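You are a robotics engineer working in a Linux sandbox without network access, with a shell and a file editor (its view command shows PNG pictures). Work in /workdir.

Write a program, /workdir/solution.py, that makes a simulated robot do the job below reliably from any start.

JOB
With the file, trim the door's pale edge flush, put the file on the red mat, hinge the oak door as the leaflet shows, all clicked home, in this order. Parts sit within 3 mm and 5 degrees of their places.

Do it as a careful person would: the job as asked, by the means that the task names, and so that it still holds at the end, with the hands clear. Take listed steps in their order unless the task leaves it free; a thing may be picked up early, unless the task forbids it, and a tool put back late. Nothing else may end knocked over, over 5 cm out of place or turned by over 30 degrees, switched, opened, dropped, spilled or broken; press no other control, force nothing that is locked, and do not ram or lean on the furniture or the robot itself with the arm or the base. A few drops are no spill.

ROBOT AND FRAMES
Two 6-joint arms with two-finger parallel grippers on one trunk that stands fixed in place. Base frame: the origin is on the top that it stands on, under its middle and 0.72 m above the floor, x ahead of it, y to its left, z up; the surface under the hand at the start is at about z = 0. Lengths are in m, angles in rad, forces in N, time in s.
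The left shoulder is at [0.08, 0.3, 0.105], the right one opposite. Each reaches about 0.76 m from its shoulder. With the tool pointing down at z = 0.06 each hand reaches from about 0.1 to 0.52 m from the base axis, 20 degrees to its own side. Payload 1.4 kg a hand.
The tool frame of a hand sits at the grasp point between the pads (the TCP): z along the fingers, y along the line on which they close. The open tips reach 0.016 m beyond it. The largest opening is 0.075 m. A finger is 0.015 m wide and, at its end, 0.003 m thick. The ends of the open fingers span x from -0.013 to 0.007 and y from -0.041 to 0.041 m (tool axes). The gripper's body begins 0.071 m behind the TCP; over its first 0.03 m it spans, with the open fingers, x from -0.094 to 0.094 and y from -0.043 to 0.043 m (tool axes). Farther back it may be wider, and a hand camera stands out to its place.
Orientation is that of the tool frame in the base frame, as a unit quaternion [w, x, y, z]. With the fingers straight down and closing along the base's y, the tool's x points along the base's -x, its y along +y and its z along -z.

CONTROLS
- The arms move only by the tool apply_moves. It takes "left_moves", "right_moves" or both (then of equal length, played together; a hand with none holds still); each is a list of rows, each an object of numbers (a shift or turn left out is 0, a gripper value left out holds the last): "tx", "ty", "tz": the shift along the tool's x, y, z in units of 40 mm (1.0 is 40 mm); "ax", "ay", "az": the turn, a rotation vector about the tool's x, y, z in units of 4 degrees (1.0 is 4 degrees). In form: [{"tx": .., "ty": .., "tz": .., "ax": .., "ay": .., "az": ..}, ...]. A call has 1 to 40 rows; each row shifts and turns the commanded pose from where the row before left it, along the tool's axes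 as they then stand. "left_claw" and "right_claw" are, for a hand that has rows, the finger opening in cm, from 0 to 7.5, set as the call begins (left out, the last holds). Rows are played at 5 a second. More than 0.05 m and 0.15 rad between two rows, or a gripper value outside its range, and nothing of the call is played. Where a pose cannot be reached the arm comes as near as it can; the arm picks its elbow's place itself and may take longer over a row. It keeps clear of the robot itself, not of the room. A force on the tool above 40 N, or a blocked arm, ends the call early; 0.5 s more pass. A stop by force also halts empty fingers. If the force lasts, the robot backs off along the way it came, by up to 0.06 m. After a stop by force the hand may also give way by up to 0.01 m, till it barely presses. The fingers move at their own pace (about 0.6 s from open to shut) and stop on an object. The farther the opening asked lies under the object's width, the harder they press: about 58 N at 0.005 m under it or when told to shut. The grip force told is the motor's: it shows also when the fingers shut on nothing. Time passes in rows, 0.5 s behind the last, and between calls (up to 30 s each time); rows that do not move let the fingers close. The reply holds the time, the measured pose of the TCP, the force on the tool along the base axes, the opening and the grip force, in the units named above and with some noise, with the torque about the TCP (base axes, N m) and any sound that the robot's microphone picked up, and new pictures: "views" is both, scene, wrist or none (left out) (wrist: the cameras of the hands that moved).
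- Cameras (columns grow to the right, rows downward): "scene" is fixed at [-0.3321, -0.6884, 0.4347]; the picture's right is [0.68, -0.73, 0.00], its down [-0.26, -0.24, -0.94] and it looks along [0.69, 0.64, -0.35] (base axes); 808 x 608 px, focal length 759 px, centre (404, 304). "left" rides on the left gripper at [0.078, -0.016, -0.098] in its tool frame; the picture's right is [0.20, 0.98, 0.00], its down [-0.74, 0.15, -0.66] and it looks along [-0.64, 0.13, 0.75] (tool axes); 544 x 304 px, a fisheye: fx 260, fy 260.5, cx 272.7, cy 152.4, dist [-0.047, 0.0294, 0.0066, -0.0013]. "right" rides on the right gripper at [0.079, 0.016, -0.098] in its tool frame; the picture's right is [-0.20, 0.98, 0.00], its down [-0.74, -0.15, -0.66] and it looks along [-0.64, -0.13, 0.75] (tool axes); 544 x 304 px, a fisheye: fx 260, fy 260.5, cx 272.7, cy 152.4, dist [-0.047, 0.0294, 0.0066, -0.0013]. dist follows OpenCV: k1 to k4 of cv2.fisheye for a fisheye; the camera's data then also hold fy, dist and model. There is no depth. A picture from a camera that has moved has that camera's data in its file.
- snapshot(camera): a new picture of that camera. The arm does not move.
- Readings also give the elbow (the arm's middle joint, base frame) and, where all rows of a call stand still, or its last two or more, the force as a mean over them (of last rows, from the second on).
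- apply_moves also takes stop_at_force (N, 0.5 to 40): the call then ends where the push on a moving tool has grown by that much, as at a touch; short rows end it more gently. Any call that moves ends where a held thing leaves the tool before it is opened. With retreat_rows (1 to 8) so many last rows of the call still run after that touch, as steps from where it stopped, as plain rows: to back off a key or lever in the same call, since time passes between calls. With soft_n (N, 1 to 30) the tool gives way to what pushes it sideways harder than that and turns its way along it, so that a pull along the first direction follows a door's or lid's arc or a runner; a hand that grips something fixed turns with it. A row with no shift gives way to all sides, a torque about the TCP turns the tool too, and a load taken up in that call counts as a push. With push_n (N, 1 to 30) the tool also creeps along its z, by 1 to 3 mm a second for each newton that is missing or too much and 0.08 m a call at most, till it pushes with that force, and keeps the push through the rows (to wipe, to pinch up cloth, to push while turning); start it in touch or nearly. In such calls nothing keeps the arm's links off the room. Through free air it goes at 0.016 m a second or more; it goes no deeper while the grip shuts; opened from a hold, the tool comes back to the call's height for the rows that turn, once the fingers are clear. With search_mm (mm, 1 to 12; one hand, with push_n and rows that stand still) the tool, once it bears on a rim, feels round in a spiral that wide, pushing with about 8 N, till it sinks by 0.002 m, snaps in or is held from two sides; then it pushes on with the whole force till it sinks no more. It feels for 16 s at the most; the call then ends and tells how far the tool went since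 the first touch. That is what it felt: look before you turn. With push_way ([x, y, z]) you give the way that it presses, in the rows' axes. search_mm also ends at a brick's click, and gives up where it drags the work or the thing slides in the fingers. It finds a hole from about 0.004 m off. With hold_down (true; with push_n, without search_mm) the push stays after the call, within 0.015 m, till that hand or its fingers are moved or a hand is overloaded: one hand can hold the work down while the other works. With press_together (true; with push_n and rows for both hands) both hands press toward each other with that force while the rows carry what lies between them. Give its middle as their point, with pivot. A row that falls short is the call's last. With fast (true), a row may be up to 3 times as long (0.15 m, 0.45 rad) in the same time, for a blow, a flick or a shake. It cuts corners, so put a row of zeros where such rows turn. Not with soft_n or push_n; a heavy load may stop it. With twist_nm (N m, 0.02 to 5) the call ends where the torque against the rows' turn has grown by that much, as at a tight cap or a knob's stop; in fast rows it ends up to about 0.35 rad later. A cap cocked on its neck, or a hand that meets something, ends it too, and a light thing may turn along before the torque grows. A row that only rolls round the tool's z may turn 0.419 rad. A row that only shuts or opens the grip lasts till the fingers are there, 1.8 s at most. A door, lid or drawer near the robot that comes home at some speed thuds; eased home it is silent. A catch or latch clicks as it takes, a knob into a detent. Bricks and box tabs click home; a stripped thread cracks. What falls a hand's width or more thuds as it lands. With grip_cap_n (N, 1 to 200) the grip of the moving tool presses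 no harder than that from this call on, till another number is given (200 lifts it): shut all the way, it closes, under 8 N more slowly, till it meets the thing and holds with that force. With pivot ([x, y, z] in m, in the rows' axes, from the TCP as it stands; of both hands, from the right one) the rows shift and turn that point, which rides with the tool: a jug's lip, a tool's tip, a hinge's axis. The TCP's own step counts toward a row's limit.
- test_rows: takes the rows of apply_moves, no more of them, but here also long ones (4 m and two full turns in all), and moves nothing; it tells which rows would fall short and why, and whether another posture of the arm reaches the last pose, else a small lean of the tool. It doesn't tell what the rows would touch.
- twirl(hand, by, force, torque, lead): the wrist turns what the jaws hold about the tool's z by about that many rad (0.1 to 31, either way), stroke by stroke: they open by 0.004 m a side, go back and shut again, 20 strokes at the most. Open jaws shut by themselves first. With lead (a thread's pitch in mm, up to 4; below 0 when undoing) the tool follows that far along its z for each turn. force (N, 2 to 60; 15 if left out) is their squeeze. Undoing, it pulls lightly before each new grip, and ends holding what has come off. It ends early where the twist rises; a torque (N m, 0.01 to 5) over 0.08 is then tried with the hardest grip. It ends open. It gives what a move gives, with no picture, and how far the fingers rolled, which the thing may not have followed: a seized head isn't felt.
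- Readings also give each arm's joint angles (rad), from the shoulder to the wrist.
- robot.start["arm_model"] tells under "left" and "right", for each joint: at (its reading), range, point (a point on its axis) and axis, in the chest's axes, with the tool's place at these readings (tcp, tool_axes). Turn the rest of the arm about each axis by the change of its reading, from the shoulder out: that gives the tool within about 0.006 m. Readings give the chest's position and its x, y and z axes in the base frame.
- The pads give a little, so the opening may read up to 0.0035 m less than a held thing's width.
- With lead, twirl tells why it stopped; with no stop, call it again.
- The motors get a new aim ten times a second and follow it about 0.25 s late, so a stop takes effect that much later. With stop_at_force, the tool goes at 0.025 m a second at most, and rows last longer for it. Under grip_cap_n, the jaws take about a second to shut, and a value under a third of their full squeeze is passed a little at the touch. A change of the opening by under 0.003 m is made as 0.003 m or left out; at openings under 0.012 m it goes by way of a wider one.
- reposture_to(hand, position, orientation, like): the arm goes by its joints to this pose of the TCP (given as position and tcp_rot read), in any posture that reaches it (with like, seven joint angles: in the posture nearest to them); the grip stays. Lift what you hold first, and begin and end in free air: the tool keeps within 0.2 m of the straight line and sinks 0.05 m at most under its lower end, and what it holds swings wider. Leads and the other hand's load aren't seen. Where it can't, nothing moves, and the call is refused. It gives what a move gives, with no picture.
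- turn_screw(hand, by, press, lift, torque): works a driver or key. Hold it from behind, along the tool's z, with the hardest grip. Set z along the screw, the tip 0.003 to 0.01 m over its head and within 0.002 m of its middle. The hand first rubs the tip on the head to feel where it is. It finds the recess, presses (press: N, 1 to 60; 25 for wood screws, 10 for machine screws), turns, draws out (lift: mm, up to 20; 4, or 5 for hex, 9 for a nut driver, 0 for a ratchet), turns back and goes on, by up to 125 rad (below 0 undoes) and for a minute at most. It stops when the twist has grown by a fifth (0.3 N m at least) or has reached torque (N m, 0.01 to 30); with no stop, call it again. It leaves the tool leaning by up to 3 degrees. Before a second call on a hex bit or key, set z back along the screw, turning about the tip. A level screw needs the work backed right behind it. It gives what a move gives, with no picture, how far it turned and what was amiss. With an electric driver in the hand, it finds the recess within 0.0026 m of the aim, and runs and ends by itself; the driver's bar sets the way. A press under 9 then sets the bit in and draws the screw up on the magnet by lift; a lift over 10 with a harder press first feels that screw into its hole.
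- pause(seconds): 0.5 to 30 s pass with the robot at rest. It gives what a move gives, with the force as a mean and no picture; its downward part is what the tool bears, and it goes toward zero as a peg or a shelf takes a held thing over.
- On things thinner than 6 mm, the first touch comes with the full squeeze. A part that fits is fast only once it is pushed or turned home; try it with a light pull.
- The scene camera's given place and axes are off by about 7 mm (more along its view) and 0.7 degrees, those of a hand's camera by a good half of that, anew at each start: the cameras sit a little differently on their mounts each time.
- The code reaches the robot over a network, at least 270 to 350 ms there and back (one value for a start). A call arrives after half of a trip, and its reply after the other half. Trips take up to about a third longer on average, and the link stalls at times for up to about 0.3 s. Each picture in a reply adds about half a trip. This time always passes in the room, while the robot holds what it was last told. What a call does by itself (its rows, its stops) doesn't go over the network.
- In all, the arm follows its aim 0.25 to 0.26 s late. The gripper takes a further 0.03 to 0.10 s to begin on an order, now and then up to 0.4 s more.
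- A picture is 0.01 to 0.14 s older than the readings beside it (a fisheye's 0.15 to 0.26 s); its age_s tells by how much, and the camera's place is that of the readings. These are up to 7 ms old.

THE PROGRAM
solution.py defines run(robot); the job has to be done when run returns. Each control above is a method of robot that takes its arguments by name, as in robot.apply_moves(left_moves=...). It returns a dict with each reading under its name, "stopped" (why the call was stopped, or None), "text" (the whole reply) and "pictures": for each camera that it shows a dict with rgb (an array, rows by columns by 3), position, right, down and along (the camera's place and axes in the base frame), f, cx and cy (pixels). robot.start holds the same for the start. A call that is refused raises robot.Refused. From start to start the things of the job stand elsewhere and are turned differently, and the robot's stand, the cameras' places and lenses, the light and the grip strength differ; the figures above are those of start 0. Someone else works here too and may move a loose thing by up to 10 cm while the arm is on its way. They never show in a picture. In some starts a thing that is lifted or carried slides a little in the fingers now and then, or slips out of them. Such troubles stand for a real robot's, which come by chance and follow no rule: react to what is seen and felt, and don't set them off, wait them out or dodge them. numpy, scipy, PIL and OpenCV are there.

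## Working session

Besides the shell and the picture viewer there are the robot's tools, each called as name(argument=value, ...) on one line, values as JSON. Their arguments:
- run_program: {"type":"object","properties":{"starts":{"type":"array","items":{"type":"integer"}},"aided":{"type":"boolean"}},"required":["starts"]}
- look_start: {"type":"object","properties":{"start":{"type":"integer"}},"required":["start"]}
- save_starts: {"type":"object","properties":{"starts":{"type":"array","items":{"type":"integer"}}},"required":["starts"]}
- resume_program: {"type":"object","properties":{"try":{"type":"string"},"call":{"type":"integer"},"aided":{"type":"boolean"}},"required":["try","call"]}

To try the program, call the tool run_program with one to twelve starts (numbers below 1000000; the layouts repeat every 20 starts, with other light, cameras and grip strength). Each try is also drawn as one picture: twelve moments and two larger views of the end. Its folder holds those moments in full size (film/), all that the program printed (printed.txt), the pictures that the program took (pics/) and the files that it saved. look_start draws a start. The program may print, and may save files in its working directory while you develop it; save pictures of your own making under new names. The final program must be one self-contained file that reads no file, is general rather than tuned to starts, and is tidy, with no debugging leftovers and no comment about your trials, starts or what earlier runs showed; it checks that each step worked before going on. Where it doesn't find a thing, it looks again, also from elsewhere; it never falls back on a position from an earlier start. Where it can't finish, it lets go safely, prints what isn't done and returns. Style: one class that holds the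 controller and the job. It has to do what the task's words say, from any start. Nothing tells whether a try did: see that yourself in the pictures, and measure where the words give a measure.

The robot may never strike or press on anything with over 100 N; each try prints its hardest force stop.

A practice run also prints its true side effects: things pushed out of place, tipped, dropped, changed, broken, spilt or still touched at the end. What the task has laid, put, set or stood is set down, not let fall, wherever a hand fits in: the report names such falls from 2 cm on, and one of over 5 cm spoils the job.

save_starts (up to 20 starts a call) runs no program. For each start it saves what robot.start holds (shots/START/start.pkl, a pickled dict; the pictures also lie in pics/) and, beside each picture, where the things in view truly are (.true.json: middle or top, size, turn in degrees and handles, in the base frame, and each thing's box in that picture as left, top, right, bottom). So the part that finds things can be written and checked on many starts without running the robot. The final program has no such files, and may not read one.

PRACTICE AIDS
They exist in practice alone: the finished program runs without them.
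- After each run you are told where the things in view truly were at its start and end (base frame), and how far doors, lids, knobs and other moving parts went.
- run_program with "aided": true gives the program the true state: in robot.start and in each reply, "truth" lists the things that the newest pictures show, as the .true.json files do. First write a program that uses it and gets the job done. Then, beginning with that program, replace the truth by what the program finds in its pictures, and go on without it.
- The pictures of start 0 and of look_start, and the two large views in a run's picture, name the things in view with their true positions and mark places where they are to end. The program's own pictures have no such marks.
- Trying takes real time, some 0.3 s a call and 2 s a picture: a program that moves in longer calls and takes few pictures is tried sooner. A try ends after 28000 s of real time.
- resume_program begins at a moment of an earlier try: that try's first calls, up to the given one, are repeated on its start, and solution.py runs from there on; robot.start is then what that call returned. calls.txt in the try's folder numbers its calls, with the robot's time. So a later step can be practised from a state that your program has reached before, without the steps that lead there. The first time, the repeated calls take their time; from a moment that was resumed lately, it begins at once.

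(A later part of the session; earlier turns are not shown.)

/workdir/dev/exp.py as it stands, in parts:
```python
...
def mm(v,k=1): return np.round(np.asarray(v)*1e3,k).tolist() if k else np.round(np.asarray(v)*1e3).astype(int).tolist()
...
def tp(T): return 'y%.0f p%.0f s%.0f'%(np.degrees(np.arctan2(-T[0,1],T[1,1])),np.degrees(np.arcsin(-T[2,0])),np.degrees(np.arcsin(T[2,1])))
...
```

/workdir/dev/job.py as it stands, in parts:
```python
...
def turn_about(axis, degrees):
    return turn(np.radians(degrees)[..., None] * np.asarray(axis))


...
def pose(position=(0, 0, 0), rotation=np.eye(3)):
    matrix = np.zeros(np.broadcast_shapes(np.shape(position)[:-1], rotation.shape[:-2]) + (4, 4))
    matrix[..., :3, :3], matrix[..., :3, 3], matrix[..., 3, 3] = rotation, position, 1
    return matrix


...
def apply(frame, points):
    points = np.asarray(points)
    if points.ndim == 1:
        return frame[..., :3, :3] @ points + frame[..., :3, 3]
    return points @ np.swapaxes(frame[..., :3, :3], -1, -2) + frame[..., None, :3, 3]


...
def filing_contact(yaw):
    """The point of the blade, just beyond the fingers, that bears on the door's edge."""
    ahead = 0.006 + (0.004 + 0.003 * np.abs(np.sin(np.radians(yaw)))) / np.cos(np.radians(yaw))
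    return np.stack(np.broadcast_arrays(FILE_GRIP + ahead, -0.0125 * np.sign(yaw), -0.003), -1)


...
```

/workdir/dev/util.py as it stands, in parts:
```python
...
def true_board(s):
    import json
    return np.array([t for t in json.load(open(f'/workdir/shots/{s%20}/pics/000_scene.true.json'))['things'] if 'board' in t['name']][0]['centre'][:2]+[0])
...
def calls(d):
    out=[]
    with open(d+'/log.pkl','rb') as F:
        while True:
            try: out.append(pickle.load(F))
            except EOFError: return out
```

View /workdir/pics/a.png

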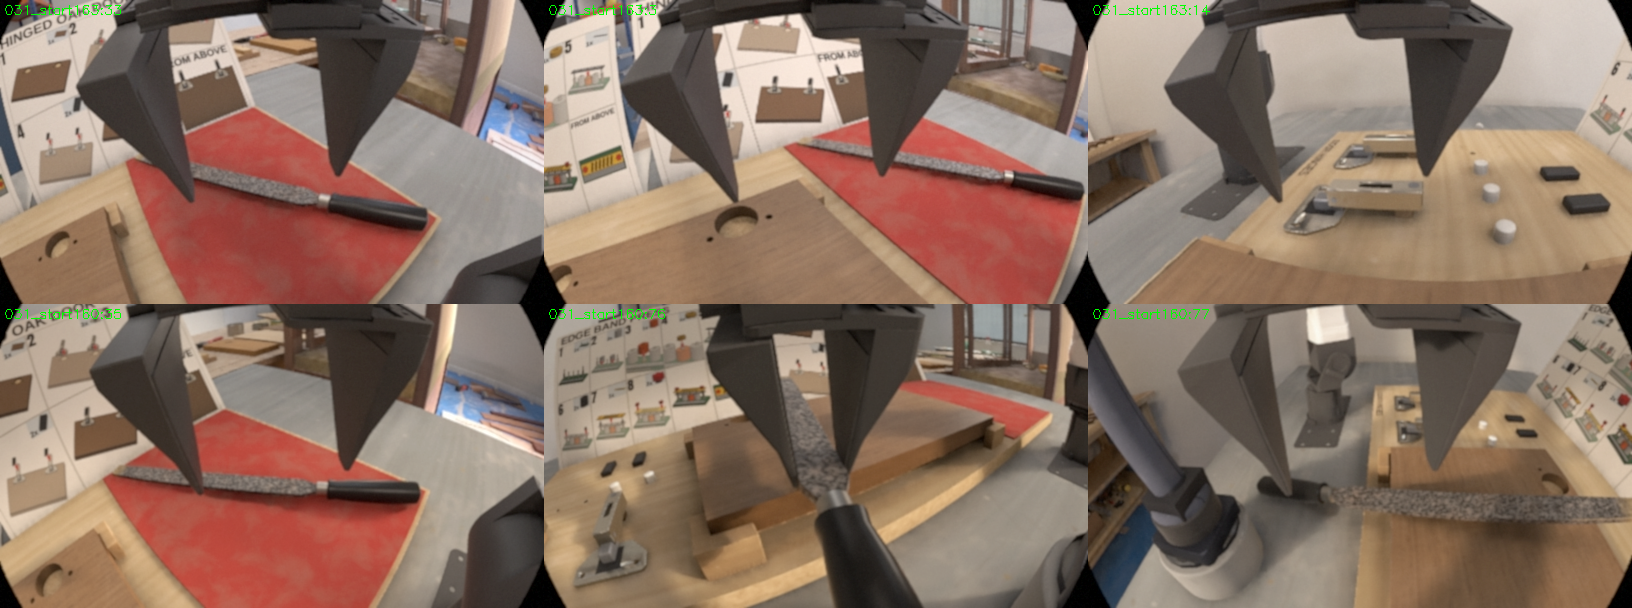

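```bash
cd /workdir/runs; for d in 031_*; do echo $d stretches $(grep -c "stretch" $d/trace.txt) picks $(sed -n '/checkpoint trim/,/checkpoint hinge/p' $d/trace.txt | grep -c "shut miss") slid $(grep stroked $d/trace.txt | awk -F'[][,]' '$4<-6' | wc -l) $(grep checkpoint $d/trace.txt | awk '{print $4}' | tr '\n' ' '); grep ridges $d/trace.txt | cut -c1-130; done; sed -n '/^217 /,/^228/p' 031_start160/trace.txt | cut -c1-150
```

```text
031_start160 stretches 11 picks 6 slid 4 40
231 ridges [0, 0, 0, 0, 1, 1, 3, 4, 10, 8, 5, 1, 1, 1, 1, 1, 0, 0, 0, 0, 7, 9, 5, 1, 1, 0, 2, 2, 1]
031_start161 stretches 7 picks 2 slid 0 34 127
125 ridges [0, 0, 1, 2, 3, 3, 4, 4, 8, 7, 5, 2, 2, 2, 2, 1, 2, 2, 2, 1, 0, 1, 0, 1, 1, 2, 3, 4, 2]
031_start162 stretches 7 picks 2 slid 0 34 130
127 ridges [0, 0, 0, 1, 3, 4, 2, 6, 6, 5, 6, 4, 1, 2, 1, 1, 1, 2, 2, 0, 0, 2, 0, 0, 3, 2, 2, 0, 2]
031_start163 stretches 0 picks 0 slid 0 34
031_start164 stretches 6 picks 1 slid 0 34 107
105 ridges [0, 0, 1, 1, 2, 3, 5, 5, 8, 6, 4, 3, 3, 2, 2, 1, 0, 3, 3, 2, 0, 1, 0, 0, 2, 1, 3, 2, 1]
031_start167 stretches 18 picks 10 slid 3 35 311
101 ridges [31, 26, 28, 22, 2, 4, 3, 5, 9, 6, 6, 4, 3, 2, 4, 38, 43, 43, 43, 40, 41, 43, 39, 41, 39, 42, 38, 39, 36]
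177 ridges [0, 0, 0, 2, 4, 3, 4, 4, 10, 11, 8, 7, 1, 2, 0, 2, 2, 2, 2, 1, 0, 1, 22, 40, 38, 40, 39, 38, 34]
309 ridges [1, 0, 0, 3, 3, 3, 3, 4, 7, 7, 4, 4, 2, 1, 1, 0, 2, 1, 2, 0, 1, 1, 1, 2, 1, 2, 3, 2, 2]
031_start169 stretches 12 picks 7 slid 3 36 245
187 ridges [0, 0, 0, 1, 3, 3, 5, 4, 6, 5, 5, 2, 2, 1, 1, 0, 1, 1, 1, 0, 0, 0, 0, 0, 2, 1, 31, 35, 32]
242 ridges [0, 0, 0, 1, 3, 4, 6, 5, 6, 6, 4, 3, 2, 1, 1, 1, 1, 1, 1, 0, 0, 0, 0, 0, 1, 1, 3, 3, 2]
031_start170 stretches 8 picks 3 slid 1 33 147
144 ridges [0, 0, 0, 1, 2, 1, 2, 2, 7, 7, 3, 1, 0, 1, 1, 1, 0, 1, 0, 0, 0, 1, 0, 0, 1, 1, 4, 3, 1]
031_start171 stretches 6 picks 1 slid 0 40 149
116 ridges [1, 0, 1, 1, 3, 4, 7, 4, 9, 6, 4, 4, 2, 1, 2, 2, 1, 0, 4, 3, 0, 2, 2, 1, 1, 1, 2, 2, 0]
031_start174 stretches 7 picks 2 slid 0 44 152
137 ridges [1, 0, 0, 1, 2, 4, 4, 3, 9, 7, 3, 3, 2, 1, 2, 2, 1, 2, 0, 0, 0, 0, 0, 0, 2, 1, 2, 2, 1]
031_start176 stretches 7 picks 2 slid 0 34 137
124 ridges [0, 0, 0, 0, 1, 2, 4, 3, 7, 5, 1, 2, 1, 1, 3, 3, 0, 2, 1, 0, 0, 0, 0, 0, 0, 0, 1, 0, 0]
031_start177 stretches 7 picks 2 slid 0 52 180
147 ridges [0, 0, 2, 3, 2, 4, 3, 5, 7, 7, 4, 2, 2, 1, 3, 1, 1, 0, 3, 1, 0, 0, 0, 0, 1, 1, 0, 3, 2]
217    stroked [-0.9, -8.4, 0.0, -2.7, -0.0, 0.5]
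227 v80 examine file [122, 158, 39] t11 h0 share 0.24 err [179.3, 99.0, -2.7] t16 y-22.0
231 ridges [0, 0, 0, 0, 1, 1, 3, 4, 10, 8, 5, 1, 1, 1, 1, 1, 0, 0, 0, 0, 7, 9, 5, 1, 1, 0, 2, 2, 1]
233 v84 examine file [-6, -8, 56] t3 h-33 share 0.18 err [63.3, -24.3, 3.1] t16 y-22.0
246    look v93 agree 0.60 twist [0.5, 0.3, -0.2]
250 v96 examine file [122, 164, 37] t10 h3 share 0.19 err [179.4, 101.0, -5.3] t16 y-22.0
276    look v115 agree 0.00 twist [0.0, 0.0, 0.0]
296    look v129 agree 0.59 twist [0.5, 0.2, -0.2]
298 v131 examine file [122, 163, 39] t11 h2 share 0.23 err [179.6, 100.7, -3.4] t16 y-22.0
298 PLAN file [122, 163, 39] t11 h2 c 3.3 right g25/0.0 y2 p37 s0 -> [0, -305, 29] t2 h30 y30 p46 s0 final
300    look v132 agree 0.90 twist [-2.2, 1.1, -2.0]
300 v132 hover file [129, 161, 39] t11 h-1 share 0.05 err [186.6, 102.7, -3.4] t16 y-22.0 moved [7.1, -1.7, 0.0, -0.0, 0.0, -2.8]
303 v134 examine file [-94, 35, 53] t0 h-29 share 0.26 err [-29.0, 12.9, -4.3] t16 y-22.0
303 PLAN file [-94, 35, 53] t0 h-29 c inf left g25/0.0 y-29 p-0 s0 -> [-94, 35, 53] t0 h-29 y-29 p-0 s0 stage
304 v135 examine file [124, 170, 36] t10 h5 share 0.16 err [181.9, 104.1, -6.9] t16 y-22.0
317    look v144 agree 0.59 twist [0.5, -0.0, -0.1]
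319 v146 examine file [123, 164, 37] t10 h3 share 0.21 err [179.9, 101.1, -5.3] t16 y-22.0
319 PLAN file [123, 164, 37] t10 h3 c 2.8 right g25/0.0 y3 p33 s0 -> [0, -305, 29] t2 h30 y30 p42 s0 final
321    look v147 agree 0.97 twist [-3.5, 0.0, -1.8]
321 v147 hover file [119, 164, 37] t10 h4 share -0.10 err [176.6, 99.1, -5.3] t16 y-22.0 moved [-3.5, 0.3, 0.0, 0.0, -0.0, 1.7]
324 v149 examine file [-99, 38, 53] t0 h-28 share 0.26 err [-33.1, 15.8, -4.3] t16 y-22.0
324 PLAN file [-99, 38, 53] t0 h-28 c inf left g25/0.0 y-28 p-0 s0 -> [-99, 38, 53] t0 h-28 y-28 p-0 s0 stage
325 v150 examine file [124, 168, 36] t10 h4 share 0.16 err [181.0, 103.0, -6.9] t16 y-22.0
329 v154 examine file [108, 153, 41] t12 h-2 share 0.16 err [165.7, 96.2, 0.3] t16 y-22.0
339    look v160 agree 0.59 twist [0.5, -0.0, -0.1]
341 v162 examine file [124, 165, 37] t11 h3 share 0.22 err [181.2, 101.4, -5.3] t16 y-22.0
341 PLAN file [124, 165, 37] t11 h3 c 3.3 right g25/0.0 y3 p38 s0 -> [0, -305, 29] t2 h30 y30 p46 s0 final
343 v163 hover file [123, 159, 37] t11 h-2 share -0.09 err [180.4, 102.4, -5.3] t16 y-22.0 moved [-0.8, -5.6, 0.0, 0.0, 0.0, -4.9]
346 v165 examine file [-98, 37, 53] t0 h-28 share 0.26 err [-32.9, 15.2, -4.3] t16 y-22.0
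346 PLAN file [-98, 37, 53] t0 h-28 c inf left g25/0.0 y-28 p-0 s0 -> [-98, 37, 53] t0 h-28 y-28 p-0 s0 stage
347 v166 examine file [123, 168, 36] t10 h5 share 0.17 err [181.0, 103.0, -6.9] t16 y-22.0
360    look v175 agree 0.59 twist [0.5, 0.0, -0.1]
362 v177 examine file [124, 165, 36] t10 h3 share 0.21 err [181.1, 101.8, -6.9] t16 y-22.0
362 PLAN file [124, 165, 36] t10 h3 c 2.7 right g25/0.0 y3 p34 s0 -> [0, -305, 29] t2 h30 y30 p42 s0 final
364 v178 hover file [121, 164, 36] t10 h5 share -0.10 err [178.8, 97.6, -6.9] t16 y-22.0 moved [-2.5, -1.0, 0.0, -0.0, -0.0, 2.3]
367 v180 examine file [-87, 31, 53] t0 h-28 share 0.25 err [-22.5, 8.6, -4.3] t16 y-22.0
367 PLAN file [-87, 31, 53] t0 h-28 c inf left g25/0.0 y-28 p-0 s0 -> [-87, 31, 53] t0 h-28 y-28 p-0 s0 stage
RESULT None
end call 369 real 2635 wait 2430 cpu 129
```

```bash
cd /workdir/dev; cat > t74.py <<'EOF'
from exp import *
import sys
d=glob.glob('/workdir/runs/'+sys.argv[1]+'*')[0]; a,b=int(sys.argv[2]),int(sys.argv[3]); h=sys.argv[4]
o=true_board(int(d.split('start')[1]))
for n,name,k,r in calls(d):
    if a<=n<=b:
        w,x,y,z=r[h+'_tcp_rot']; T=pose(np.array(r[h+'_position'])-o,Rotation.from_quat([x,y,z,w]).as_matrix())
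        t=[(mm(np.array(t['centre'])-o,0),t['tilt'],t['yaw']) for t in r.get('truth') or [] if t['name'].endswith(sys.argv[5])] if len(sys.argv)>5 else ''
        print(n,name[:5],len(k.get(h+'_moves',[])),k.get(h+'_claw',''),'t%.0f'%r['time'],mm(T[:3,3],0),tp(T),'w',r[h+'_grip_width'],'F',r[h+'_force'],(r['stopped'] or '')[:70],t)
EOF
python t74.py 031_start160 209 222 right file; grep -v "look v" ../runs/031_start167/trace.txt | sed -n '/checkpoint trim/,/^177 ridges/p' | cut -c1-125
```

```text
209 apply 5 0.0 t942 [-37, -330, 39] y28 p20 s2 w 0.0226 F [-1.4, 0.2, 3.6]  [([5, -306, 28], 2, 30.0)]
210 apply 6  t944 [-35, -329, 62] y28 p20 s2 w 0.0226 F [-0.2, 0.1, -3.1]  [([6, -306, 52], 1, 30.0)]
211 apply 40  t953 [-171, 87, 81] y-19 p21 s0 w 0.0226 F [-0.1, -0.2, -1.7]  [([-119, 74, 72], 4, -17.0)]
212 apply 2  t955 [-171, 85, 68] y-19 p20 s0 w 0.0226 F [0.6, 1.1, -2.0]  [([-119, 73, 58], 4, -17.0)]
213 apply 35  t963 [-175, 71, 63] y-19 p22 s-3 w 0.0226 F [-1.7, 2.4, 5.8]  [([-123, 60, 56], 7, -16.0)]
214 apply 36  t971 [-172, 70, 64] y-19 p22 s-3 w 0.0226 F [-1.4, 1.7, 5.4]  [([-120, 60, 57], 7, -16.0)]
215 apply 36  t979 [-169, 79, 64] y-19 p21 s-1 w 0.0226 F [-0.1, 2.0, 6.0]  [([-118, 68, 56], 6, -17.0)]
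216 apply 36  t987 [-175, 72, 63] y-19 p21 s-3 w 0.0226 F [-2.2, 2.0, 6.0]  [([-124, 61, 57], 7, -17.0)]
217 apply 36  t995 [-173, 72, 63] y-18 p21 s-3 w 0.0226 F [-0.4, 1.1, 4.5]  [([-121, 61, 57], 7, -16.0)]
218 apply 4  t996 [-172, 76, 76] y-19 p21 s-2 w 0.0226 F [0.1, 0.6, -1.1]  [([-120, 66, 69], 7, -17.0)]
219 apply 3  t998 [-172, 78, 76] y-19 p21 s-2 w 0.0226 F [-0.3, -0.2, -1.0]  [([-120, 67, 68], 7, -17.0)]
220 apply 5 6.0 t1000 [-173, 78, 76] y-19 p21 s-2 w 0.0606 F [0.1, -0.1, -0.1]  [([-133, 61, 57], 16, -20.0)]
221 apply 5  t1002 [-171, 80, 105] y-19 p21 s-1 w 0.0606 F [-0.3, -0.7, -0.2]  [([-133, 61, 57], 16, -20.0)]
222 apply 40 7.5 t1011 [-206, -42, 136] y74 p5 s3 w 0.0749 F [-0.1, 0.5, 1.3]  [([-134, 59, 57], 16, -22.0)]
checkpoint trim call 35 real 281 wait 175 cpu 40
40 v34 examine file [-2, -306, 29] t2 h29 share 0.80 err [-69.4, -39.5, 2.8] t1 y30.0
42 v35 hover file [-2, -307, 29] t2 h29 share 0.23 err [-70.1, -40.1, 2.8] t1 y30.0 moved [-0.3, -1.3, 0.0, -0.0, 0.0, -0.6]
44  shut miss [0.5, -1.3, 0.5, -0.1, 0.1, 0.1] w 0.0226
45    stretch [-0.15 -0.1 ] 52.5 0.774
46 v36  in hand [0.6, 1.5, 2.0] share 0.01 agree 0.90 [-141, -125, 69] t1 h53 err [-49.0, -64.1, -2.7] t2 y53.0
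53    stretch [-0.1  -0.04] 57.5 0.958
54 v37  in hand [1.3, 2.9, 4.0] share 0.05 agree 0.92 [-146, -75, 67] t1 h57 err [-44.1, -65.7, -1.1] t1 y56.0
55 v38  in hand [0.0, 0.0, 0.0] share 0.05 agree 0.90 [-147, -75, 70] t3 h58 err [-43.5, -65.9, -7.4] t5 y57.0
62    stretch [-0.06  0.01] 67.5 2.163
63 v39  in hand [-1.6, -3.6, -5.0] share 0.05 agree 0.90 [-152, -29, 77] t7 h67 err [-30.4, -72.4, -13.7] t10 y67.0
64 v40  in hand [-0.3, -0.7, -1.0] share 0.05 agree 0.85 [-153, -31, 70] t3 h67 err [-30.9, -73.0, -6.7] t5 y67.0
67    stroked [-10.4, -18.9, -15.2, -5.0, 1.9, 0.5]
69 v41  in hand [-1.0, -3.0, -4.0] share 0.04 agree 0.94 [-1, -303, 44] t2 h30 err [-70.0, -38.9, -6.1] t5 y29.0
77 v43 examine file [-4, -305, 29] t2 h29 share 0.79 err [-71.0, -38.7, 2.8] t1 y30.0
79 v44 hover file [-3, -306, 29] t1 h28 share 0.24 err [-70.4, -39.3, 2.8] t1 y30.0 moved [1.1, -1.7, 0.0, -0.0, 0.0, -0.8]
82  shut miss [0.5, 0.3, 0.0, -0.0, -0.0, 0.3] w 0.0226
83    stretch [-0.06  0.01] -32.5 5.783
84 v45  in hand [-0.2, -0.7, -1.0] share 0.07 agree 0.87 [-130, -83, 70] t5 h-32 err [-67.7, 42.2, -5.2] t4 y-32.0
86    stroked [0.2, -7.8, 1.4, -1.9, -0.4, 0.1]
88    stroked [-1.7, -7.3, 0.9, -2.1, -0.1, 0.4]
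91    stretch [-0.01  0.06] 62.5 0.844
91    stretch [0.04 0.1 ] 52.5 0.749
91    stretch [0.1  0.15] 57.5 1.883
92 v46  in hand [-0.4, -1.5, -2.0] share 0.06 agree 0.96 [1, -305, 42] t1 h30 err [-70.5, -40.3, -1.0] t1 y30.0
101 ridges [31, 26, 28, 22, 2, 4, 3, 5, 9, 6, 6, 4, 3, 2, 4, 38, 43, 43, 43, 40, 41, 43, 39, 41, 39, 42, 38, 39, 36]
103 v51 examine file [0, -305, 29] t2 h29 share 0.80 err [-69.9, -38.7, 2.8] t1 y30.0
105 v52 hover file [0, -306, 29] t2 h29 share 0.21 err [-70.5, -39.7, 2.8] t1 y30.0 moved [-0.5, -1.2, 0.0, 0.0, -0.0, -0.2]
110  shut miss [0.4, 0.1, 0.6, 0.2, 0.0, 0.0] w 0.0226
111    stretch [-0.15 -0.1 ] 47.5 1.021
112 !! stopped in row 7 (right hand): the held thing left the tool; the commanded pose is now the measured one
121 v57 examine file [-13, -254, 28] t2 h32 share 0.76 err [-68.0, -41.3, 2.9] t2 y32.0
123 v58 hover file [-13, -256, 28] t2 h31 share 0.22 err [-68.4, -42.8, 2.9] t2 y32.0 moved [0.1, -2.2, 0.0, 0.0, -0.0, -0.7]
128  shut miss [0.8, -0.6, 0.6, 0.1, -0.2, -0.3] w 0.0226
129    stretch [-0.15 -0.1 ] 42.5 1.189
130 v59  in hand [-0.3, -0.7, -1.0] share 0.02 agree 0.84 [-136, -125, 71] t5 h43 err [-58.6, -53.9, -5.5] t5 y43.0
137    stretch [-0.01  0.06] 72.5 2.405
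138 v60  in hand [-0.6, -1.4, -2.0] share 0.03 agree 0.85 [-157, 14, 72] t4 h72 err [-24.6, -75.9, -4.6] t4 y72.0
140    stroked [-11.2, -17.0, -16.3, -5.2, 2.0, 0.8]
142 v61  in hand [-1.9, -5.9, -8.0] share 0.07 agree 0.94 [-1, -306, 51] t7 h30 err [-70.5, -39.6, -7.2] t6 y30.0
143 v62  in hand [0.2, 0.8, 1.0] share 0.07 agree 0.96 [0, -305, 40] t3 h30 err [-70.8, -40.2, 5.4] t3 y30.0
151 v64 examine file [2, -304, 29] t2 h29 share 0.79 err [-69.1, -38.5, 2.8] t1 y30.0
153 v65 hover file [1, -306, 29] t2 h29 share 0.20 err [-70.2, -40.0, 2.8] t1 y30.0 moved [-0.9, -1.8, 0.0, 0.0, -0.0, -0.2]
157  shut miss [0.3, 0.9, 0.7, -0.1, -0.2, 0.3] w 0.0226
158    stretch [-0.01  0.06] -12.5 5.558
159 v66  in hand [-0.6, -1.4, -2.0] share -0.01 agree 0.86 [-121, -25, 73] t6 h-12 err [-77.3, 16.7, -6.4] t4 y-12.0
161    stroked [2.1, -14.5, 2.5, -3.3, -0.7, -0.4]
162    stroked [0.4, -12.9, 2.3, -3.4, -0.9, -0.1]
163    stroked [-0.3, -12.4, 2.1, -3.2, -0.8, -0.3]
164    stroked [-1.1, -12.8, 2.0, -3.5, -1.0, -0.2]
165    stroked [-1.4, -13.6, 2.1, -3.4, -1.0, -0.2]
166    stretch [0.04 0.1 ] 22.5 2.013
166    stretch [0.1  0.15] 42.5 2.577
173 v69 examine file [-66, -59, 57] t2 h-14 share 0.23 err [-6.6, 11.0, 3.2] t16 y-25.0
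177 ridges [0, 0, 0, 2, 4, 3, 4, 4, 10, 11, 8, 7, 1, 2, 0, 2, 2, 2, 2, 1, 0, 1, 22, 40, 38, 40, 39, 38, 34]
```

```bash
cd /workdir/dev; cat > t75.py <<'EOF'
from exp import *
import re
for d in sorted(glob.glob('/workdir/runs/031*')):
    o=true_board(int(d.split('start')[1])); C={c[0]:c for c in calls(d)}; out=[]
    S=[(int(m[1]),float(m[2]),float(m[3]),float(m[4])) for m in re.finditer(r'(\d+) +stretch \[ ?(-?[\d.]+) +(-?[\d.]+) *\] (-?[\d.]+)',open(d+'/trace.txt').read())]
    for i,(n,a,b,yaw) in enumerate(S):
        a=min((-.155+.05*k for k in range(6)),key=lambda v:abs(v-a)); L=[]
        for k in range(n+2,S[i+1][0]+1 if i+1<len(S) else n+12):
            if k in C and len(C[k][2].get('right_moves',[]))>=29 and C[k][2].get('views')=='none':
                t=[t for t in C[k][3]['truth'] if t['name']=='file']
                if t:
                    t=t[0]; F=pose(np.array(t['centre'])-o,turn_about(EZ,t['yaw'])); P=apply(F,filing_contact(yaw))
                    if abs(t['yaw']-yaw)<6: L.append((P[0]-EDGE_X,P[1]-a,t['tilt']))
        if L: L=np.array(L); out.append('%d:x%d y%d t%d'%(yaw,L[:,0].mean()*1e3,L[:,1].mean()*1e3,L[-1,2]))
    print(d[-3:],' | '.join(out))
EOF
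python t75.py
```

```text
160 12:x1 y5 t2 | 52:x2 y3 t3 | 57:x-2 y-6 t13 | 72:x-7 y-17 t10 | 67:x-2 y-2 t7 | 72:x-1 y0 t3 | 72:x-1 y0 t1 | 72:x-8 y-10 t5 | -17:x0 y-11 t7
161 12:x1 y6 t2 | 42:x0 y24 t7 | 52:x1 y5 t2 | 57:x0 y-4 t4 | 67:x1 y-7 t4 | 67:x0 y-5 t4
162 52:x1 y2 t4 | 52:x0 y-1 t3 | 52:x0 y-1 t2 | 52:x0 y0 t3 | 52:x0 y0 t3 | 52:x-1 y0 t3
163 
164 32:x3 y0 t1 | 42:x2 y-4 t4 | 52:x3 y-2 t4 | 52:x1 y-4 t3 | 52:x1 y-3 t3 | 52:x0 y0 t3
167 52:x0 y3 t2 | 57:x-2 y-4 t8 | 67:x-6 y-12 t12 | -32:x0 y-9 t7 | 42:x0 y-4 t5 | 72:x-13 y-19 t11 | -12:x0 y-15 t5 | 72:x-5 y0 t5 | 57:x0 y-1 t3
169 17:x7 y37 t1 | -2:x1 y20 t6 | 37:x4 y45 t1 | 17:x2 y-6 t3 | 52:x2 y4 t1 | 52:x1 y-3 t6 | 62:x-4 y-4 t13 | 72:x-4 y-7 t11 | -27:x0 y-12 t6 | 72:x-3 y-1 t4 | 2:x0 y3 t6
170 52:x0 y-1 t3 | 52:x0 y-1 t3 | 52:x0 y0 t4 | 52:x0 y1 t4 | 52:x1 y3 t2 | 72:x-6 y-9 t6 | 57:x0 y0 t5
171 -7:x0 y31 t6 | 7:x0 y-1 t6 | 27:x-1 y-3 t5 | 52:x-1 y-3 t5 | 52:x0 y0 t3 | 52:x-2 y-2 t2
174 -7:x1 y31 t7 | 17:x6 y11 t2 | 32:x3 y3 t3 | 47:x4 y4 t3 | 47:x2 y1 t3 | 52:x1 y3 t3
176 37:x3 y5 t1 | 52:x1 y-1 t3 | 52:x1 y-1 t5 | 52:x2 y-2 t3 | 52:x2 y-1 t3 | 52:x0 y1 t4
177 -7:x3 y30 t12 | 17:x-1 y-3 t16 | 42:x5 y6 t1 | 52:x2 y-6 t4 | 52:x3 y-6 t4 | 52:x1 y-5 t3
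```

```bash
cd /workdir/dev; grep -v "look v" ../runs/031_start169/trace.txt | sed -n '/checkpoint trim/,/^100 /p' | cut -c1-125 | head -42; python t74.py 031_start169 44 56 right file;  python t74.py 031_start174 60 70 right file
```

```text
checkpoint trim call 36 real 279 wait 171 cpu 39
40 v35 examine file [-2, -305, 29] t2 h29 share 0.91 err [-69.9, -38.1, 2.8] t1 y30.0
41 v36 hover file [-1, -307, 29] t2 h29 share 0.17 err [-69.3, -39.9, 2.8] t1 y30.0 moved [0.6, -1.7, 0.0, 0.0, -0.0, 0.1]
46  shut miss [2.0, -0.8, 0.9, -0.3, -0.1, -0.1] w 0.0224
47    stretch [-0.15 -0.1 ] 17.5 2.176
48 v37  in hand [0.3, 0.7, 1.0] share 0.06 agree 0.79 [-121, -132, 74] t3 h18 err [-75.7, -24.4, -3.3] t3 y18.0
50 !! stopped in row 5 (right hand): the force on the tool passed its limit at 40 N (the readings are from after the stop); t
50    stroked [7.2, 40.2, 6.0, -0.1, -1.8, 0.8]
52 v38  in hand [1.8, 3.4, 5.0] share 0.03 agree 0.90 [6, -303, 40] t5 h30 err [-68.9, -40.3, 7.0] t5 y31.0
53 v39  in hand [0.0, 0.0, 0.0] share -0.01 agree 0.86 [-4, -305, 38] t2 h30 err [-69.4, -39.5, 3.5] t2 y30.0
60 v41 examine file [-2, -305, 29] t2 h29 share 0.91 err [-69.0, -38.4, 2.8] t1 y30.0
61 v42 hover file [-3, -304, 29] t2 h31 share 0.23 err [-68.6, -40.4, 2.8] t1 y30.0 moved [-1.3, 0.9, 0.0, 0.0, -0.0, 2.5]
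66  shut miss [1.7, -0.4, 0.7, -0.1, -0.2, -0.0] w 0.0224
67    stretch [-0.15 -0.1 ] -2.5 3.12
68 v43  in hand [0.3, 0.7, 1.0] share 0.03 agree 0.84 [-116, -142, 68] t3 h-2 err [-79.9, 3.8, -4.2] t4 y-4.0
71    stroked [-0.5, -7.7, 1.1, -1.9, -0.0, -0.1]
75    stroked [1.1, -7.3, 1.1, -2.3, -0.0, 0.1]
79    stretch [-0.1  -0.04] 37.5 1.957
80 v44  in hand [1.0, 2.0, 3.0] share -0.00 agree 0.78 [-131, -73, 70] t1 h38 err [-63.4, -49.4, -2.8] t2 y38.0
82 !! stopped in row 5 (right hand): the force on the tool passed its limit at 40 N (the readings are from after the stop); t
82    stroked [3.2, 47.9, 3.9, 2.3, -0.3, 0.4]
84 v45  in hand [2.0, 3.3, 5.0] share -0.01 agree 0.87 [5, -304, 39] t6 h30 err [-69.0, -39.5, 7.1] t5 y30.0
85 v46  in hand [0.0, 0.0, 0.0] share -0.01 agree 0.84 [-1, -306, 39] t2 h30 err [-69.9, -39.1, 1.8] t1 y30.0
92 v48 examine file [-2, -305, 29] t2 h29 share 0.91 err [-69.9, -38.6, 2.8] t1 y30.0
93 v49 hover file [-1, -306, 29] t2 h29 share 0.22 err [-69.6, -39.9, 2.8] t1 y30.0 moved [0.2, -1.1, 0.0, 0.0, -0.0, 0.2]
98  shut miss [0.9, -0.6, 0.3, -0.1, -0.1, -0.0] w 0.0224
99    stretch [-0.1  -0.04] 17.5 1.811
100 v50  in hand [-0.3, -0.7, -1.0] share 0.03 agree 0.83 [-122, -83, 69] t4 h18 err [-76.4, -24.9, -5.1] t3 y18.0
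44 apply 1  t247 [-43, -332, 37] y29 p21 s-1 w 0.05 F [0.3, 0.3, 2.9]  [([0, -305, 28], 1, 30.0)]
45 apply 1  t248 [-43, -331, 37] y29 p21 s-1 w 0.05 F [-2.7, -0.2, 2.8]  [([0, -305, 28], 1, 30.0)]
46 apply 5 0.0 t250 [-41, -332, 37] y29 p21 s-1 w 0.0224 F [-1.3, -0.9, 2.5]  [([1, -307, 28], 1, 30.0)]
47 apply 6  t252 [-40, -333, 60] y29 p21 s-1 w 0.0224 F [-0.8, -0.7, -2.6]  [([2, -307, 51], 1, 30.0)]
48 apply 27  t258 [-160, -147, 83] y18 p29 s-1 w 0.0224 F [0.9, 0.4, 1.2]  [([-119, -132, 74], 3, 18.0)]
49 apply 3  t260 [-160, -147, 72] y18 p31 s-1 w 0.0224 F [-1.2, -0.9, 7.3]  [([-118, -132, 59], 2, 18.0)]
50 apply 35  t262 [-156, -110, 67] y18 p31 s-2 w 0.0224 F [-0.6, 0.4, -0.6] stopped in row 5 (right hand): the force on the tool passed its limit  [([-114, -95, 55], 1, 18.0)]
51 apply 3  t263 [-155, -107, 80] y18 p31 s-1 w 0.0224 F [-0.7, -0.3, -4.0]  [([-114, -92, 68], 1, 18.0)]
52 apply 28  t270 [-35, -329, 51] y31 p23 s-1 w 0.0224 F [0.1, 0.4, -0.4]  [([8, -302, 40], 5, 31.0)]
53 apply 3  t272 [-45, -331, 47] y30 p26 s-1 w 0.0224 F [0.2, 0.1, -1.4]  [([-2, -304, 38], 2, 30.0)]
54 apply 3  t273 [-44, -331, 37] y30 p26 s-1 w 0.0224 F [-1.5, 1.0, 2.7]  [([-1, -304, 29], 2, 30.0)]
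55 apply 4  t275 [-45, -331, 37] y30 p26 s-1 w 0.0224 F [0.3, 0.8, 2.5]  [([-1, -304, 29], 2, 30.0)]
56 apply 3  t276 [-45, -331, 37] y30 p26 s-1 w 0.0224 F [1.0, 0.2, -0.5]  [([-1, -304, 29], 1, 30.0)]
60 apply 36  t330 [-173, -126, 62] y-8 p27 s4 w 0.0225 F [0.3, 3.5, 3.4]  [([-115, -140, 56], 5, -9.0)]
61 apply 36  t338 [-175, -127, 62] y-9 p27 s5 w 0.0225 F [-1.4, 3.0, 6.4]  [([-118, -142, 55], 5, -10.0)]
62 apply 36  t346 [-175, -127, 62] y-9 p27 s5 w 0.0225 F [-2.2, 4.9, 5.2]  [([-118, -142, 55], 5, -10.0)]
63 apply 36  t355 [-175, -128, 62] y-9 p27 s5 w 0.0225 F [-3.1, 4.0, 6.5]  [([-118, -144, 56], 6, -11.0)]
64 apply 36  t363 [-173, -128, 62] y-9 p27 s5 w 0.0225 F [0.2, 3.2, 5.4]  [([-116, -142, 57], 7, -10.0)]
65 apply 36  t371 [-174, -128, 62] y-9 p27 s5 w 0.0225 F [-2.6, 4.7, 4.9]  [([-117, -143, 57], 7, -11.0)]
66 apply 36  t379 [-176, -128, 62] y-9 p26 s5 w 0.0225 F [-1.6, 4.8, 5.9]  [([-119, -143, 57], 7, -11.0)]
67 apply 5  t381 [-172, -124, 75] y-9 p27 s6 w 0.0225 F [-0.2, -0.9, -3.3]  [([-116, -141, 69], 8, -11.0)]
68 apply 10  t384 [-170, -75, 87] y17 p30 s8 w 0.0225 F [1.1, 2.7, 1.0]  [([-114, -69, 78], 7, 15.0)]
69 apply 3  t386 [-171, -76, 88] y18 p31 s8 w 0.0225 F [0.8, 5.3, 1.2]  [([-114, -68, 80], 7, 15.0)]
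70 apply 3  t388 [-170, -77, 85] y18 p31 s8 w 0.0225 F [0.1, 5.4, 1.3]  [([-114, -69, 77], 6, 15.0)]
```

```bash
cd /workdir; wc -l dev/src/*.py; ls runs | tail -20
```

```text
    85 dev/src/00_head.py
   115 dev/src/10_geometry.py
   163 dev/src/20_pictures.py
   368 dev/src/30_shapes.py
   132 dev/src/40_arms.py
    95 dev/src/45_moves.py
   129 dev/src/47_room.py
   135 dev/src/50_sight.py
   144 dev/src/60_parts.py
   278 dev/src/70_handling.py
   196 dev/src/80_job.py
  1840 total
030_start124
030_start125
030_start126
030_start127
030_start128
030_start129
030_start130
030_start131
031_start160
031_start161
031_start162
031_start163
031_start164
031_start167
031_start169
031_start170
031_start171
031_start174
031_start176
031_start177
```

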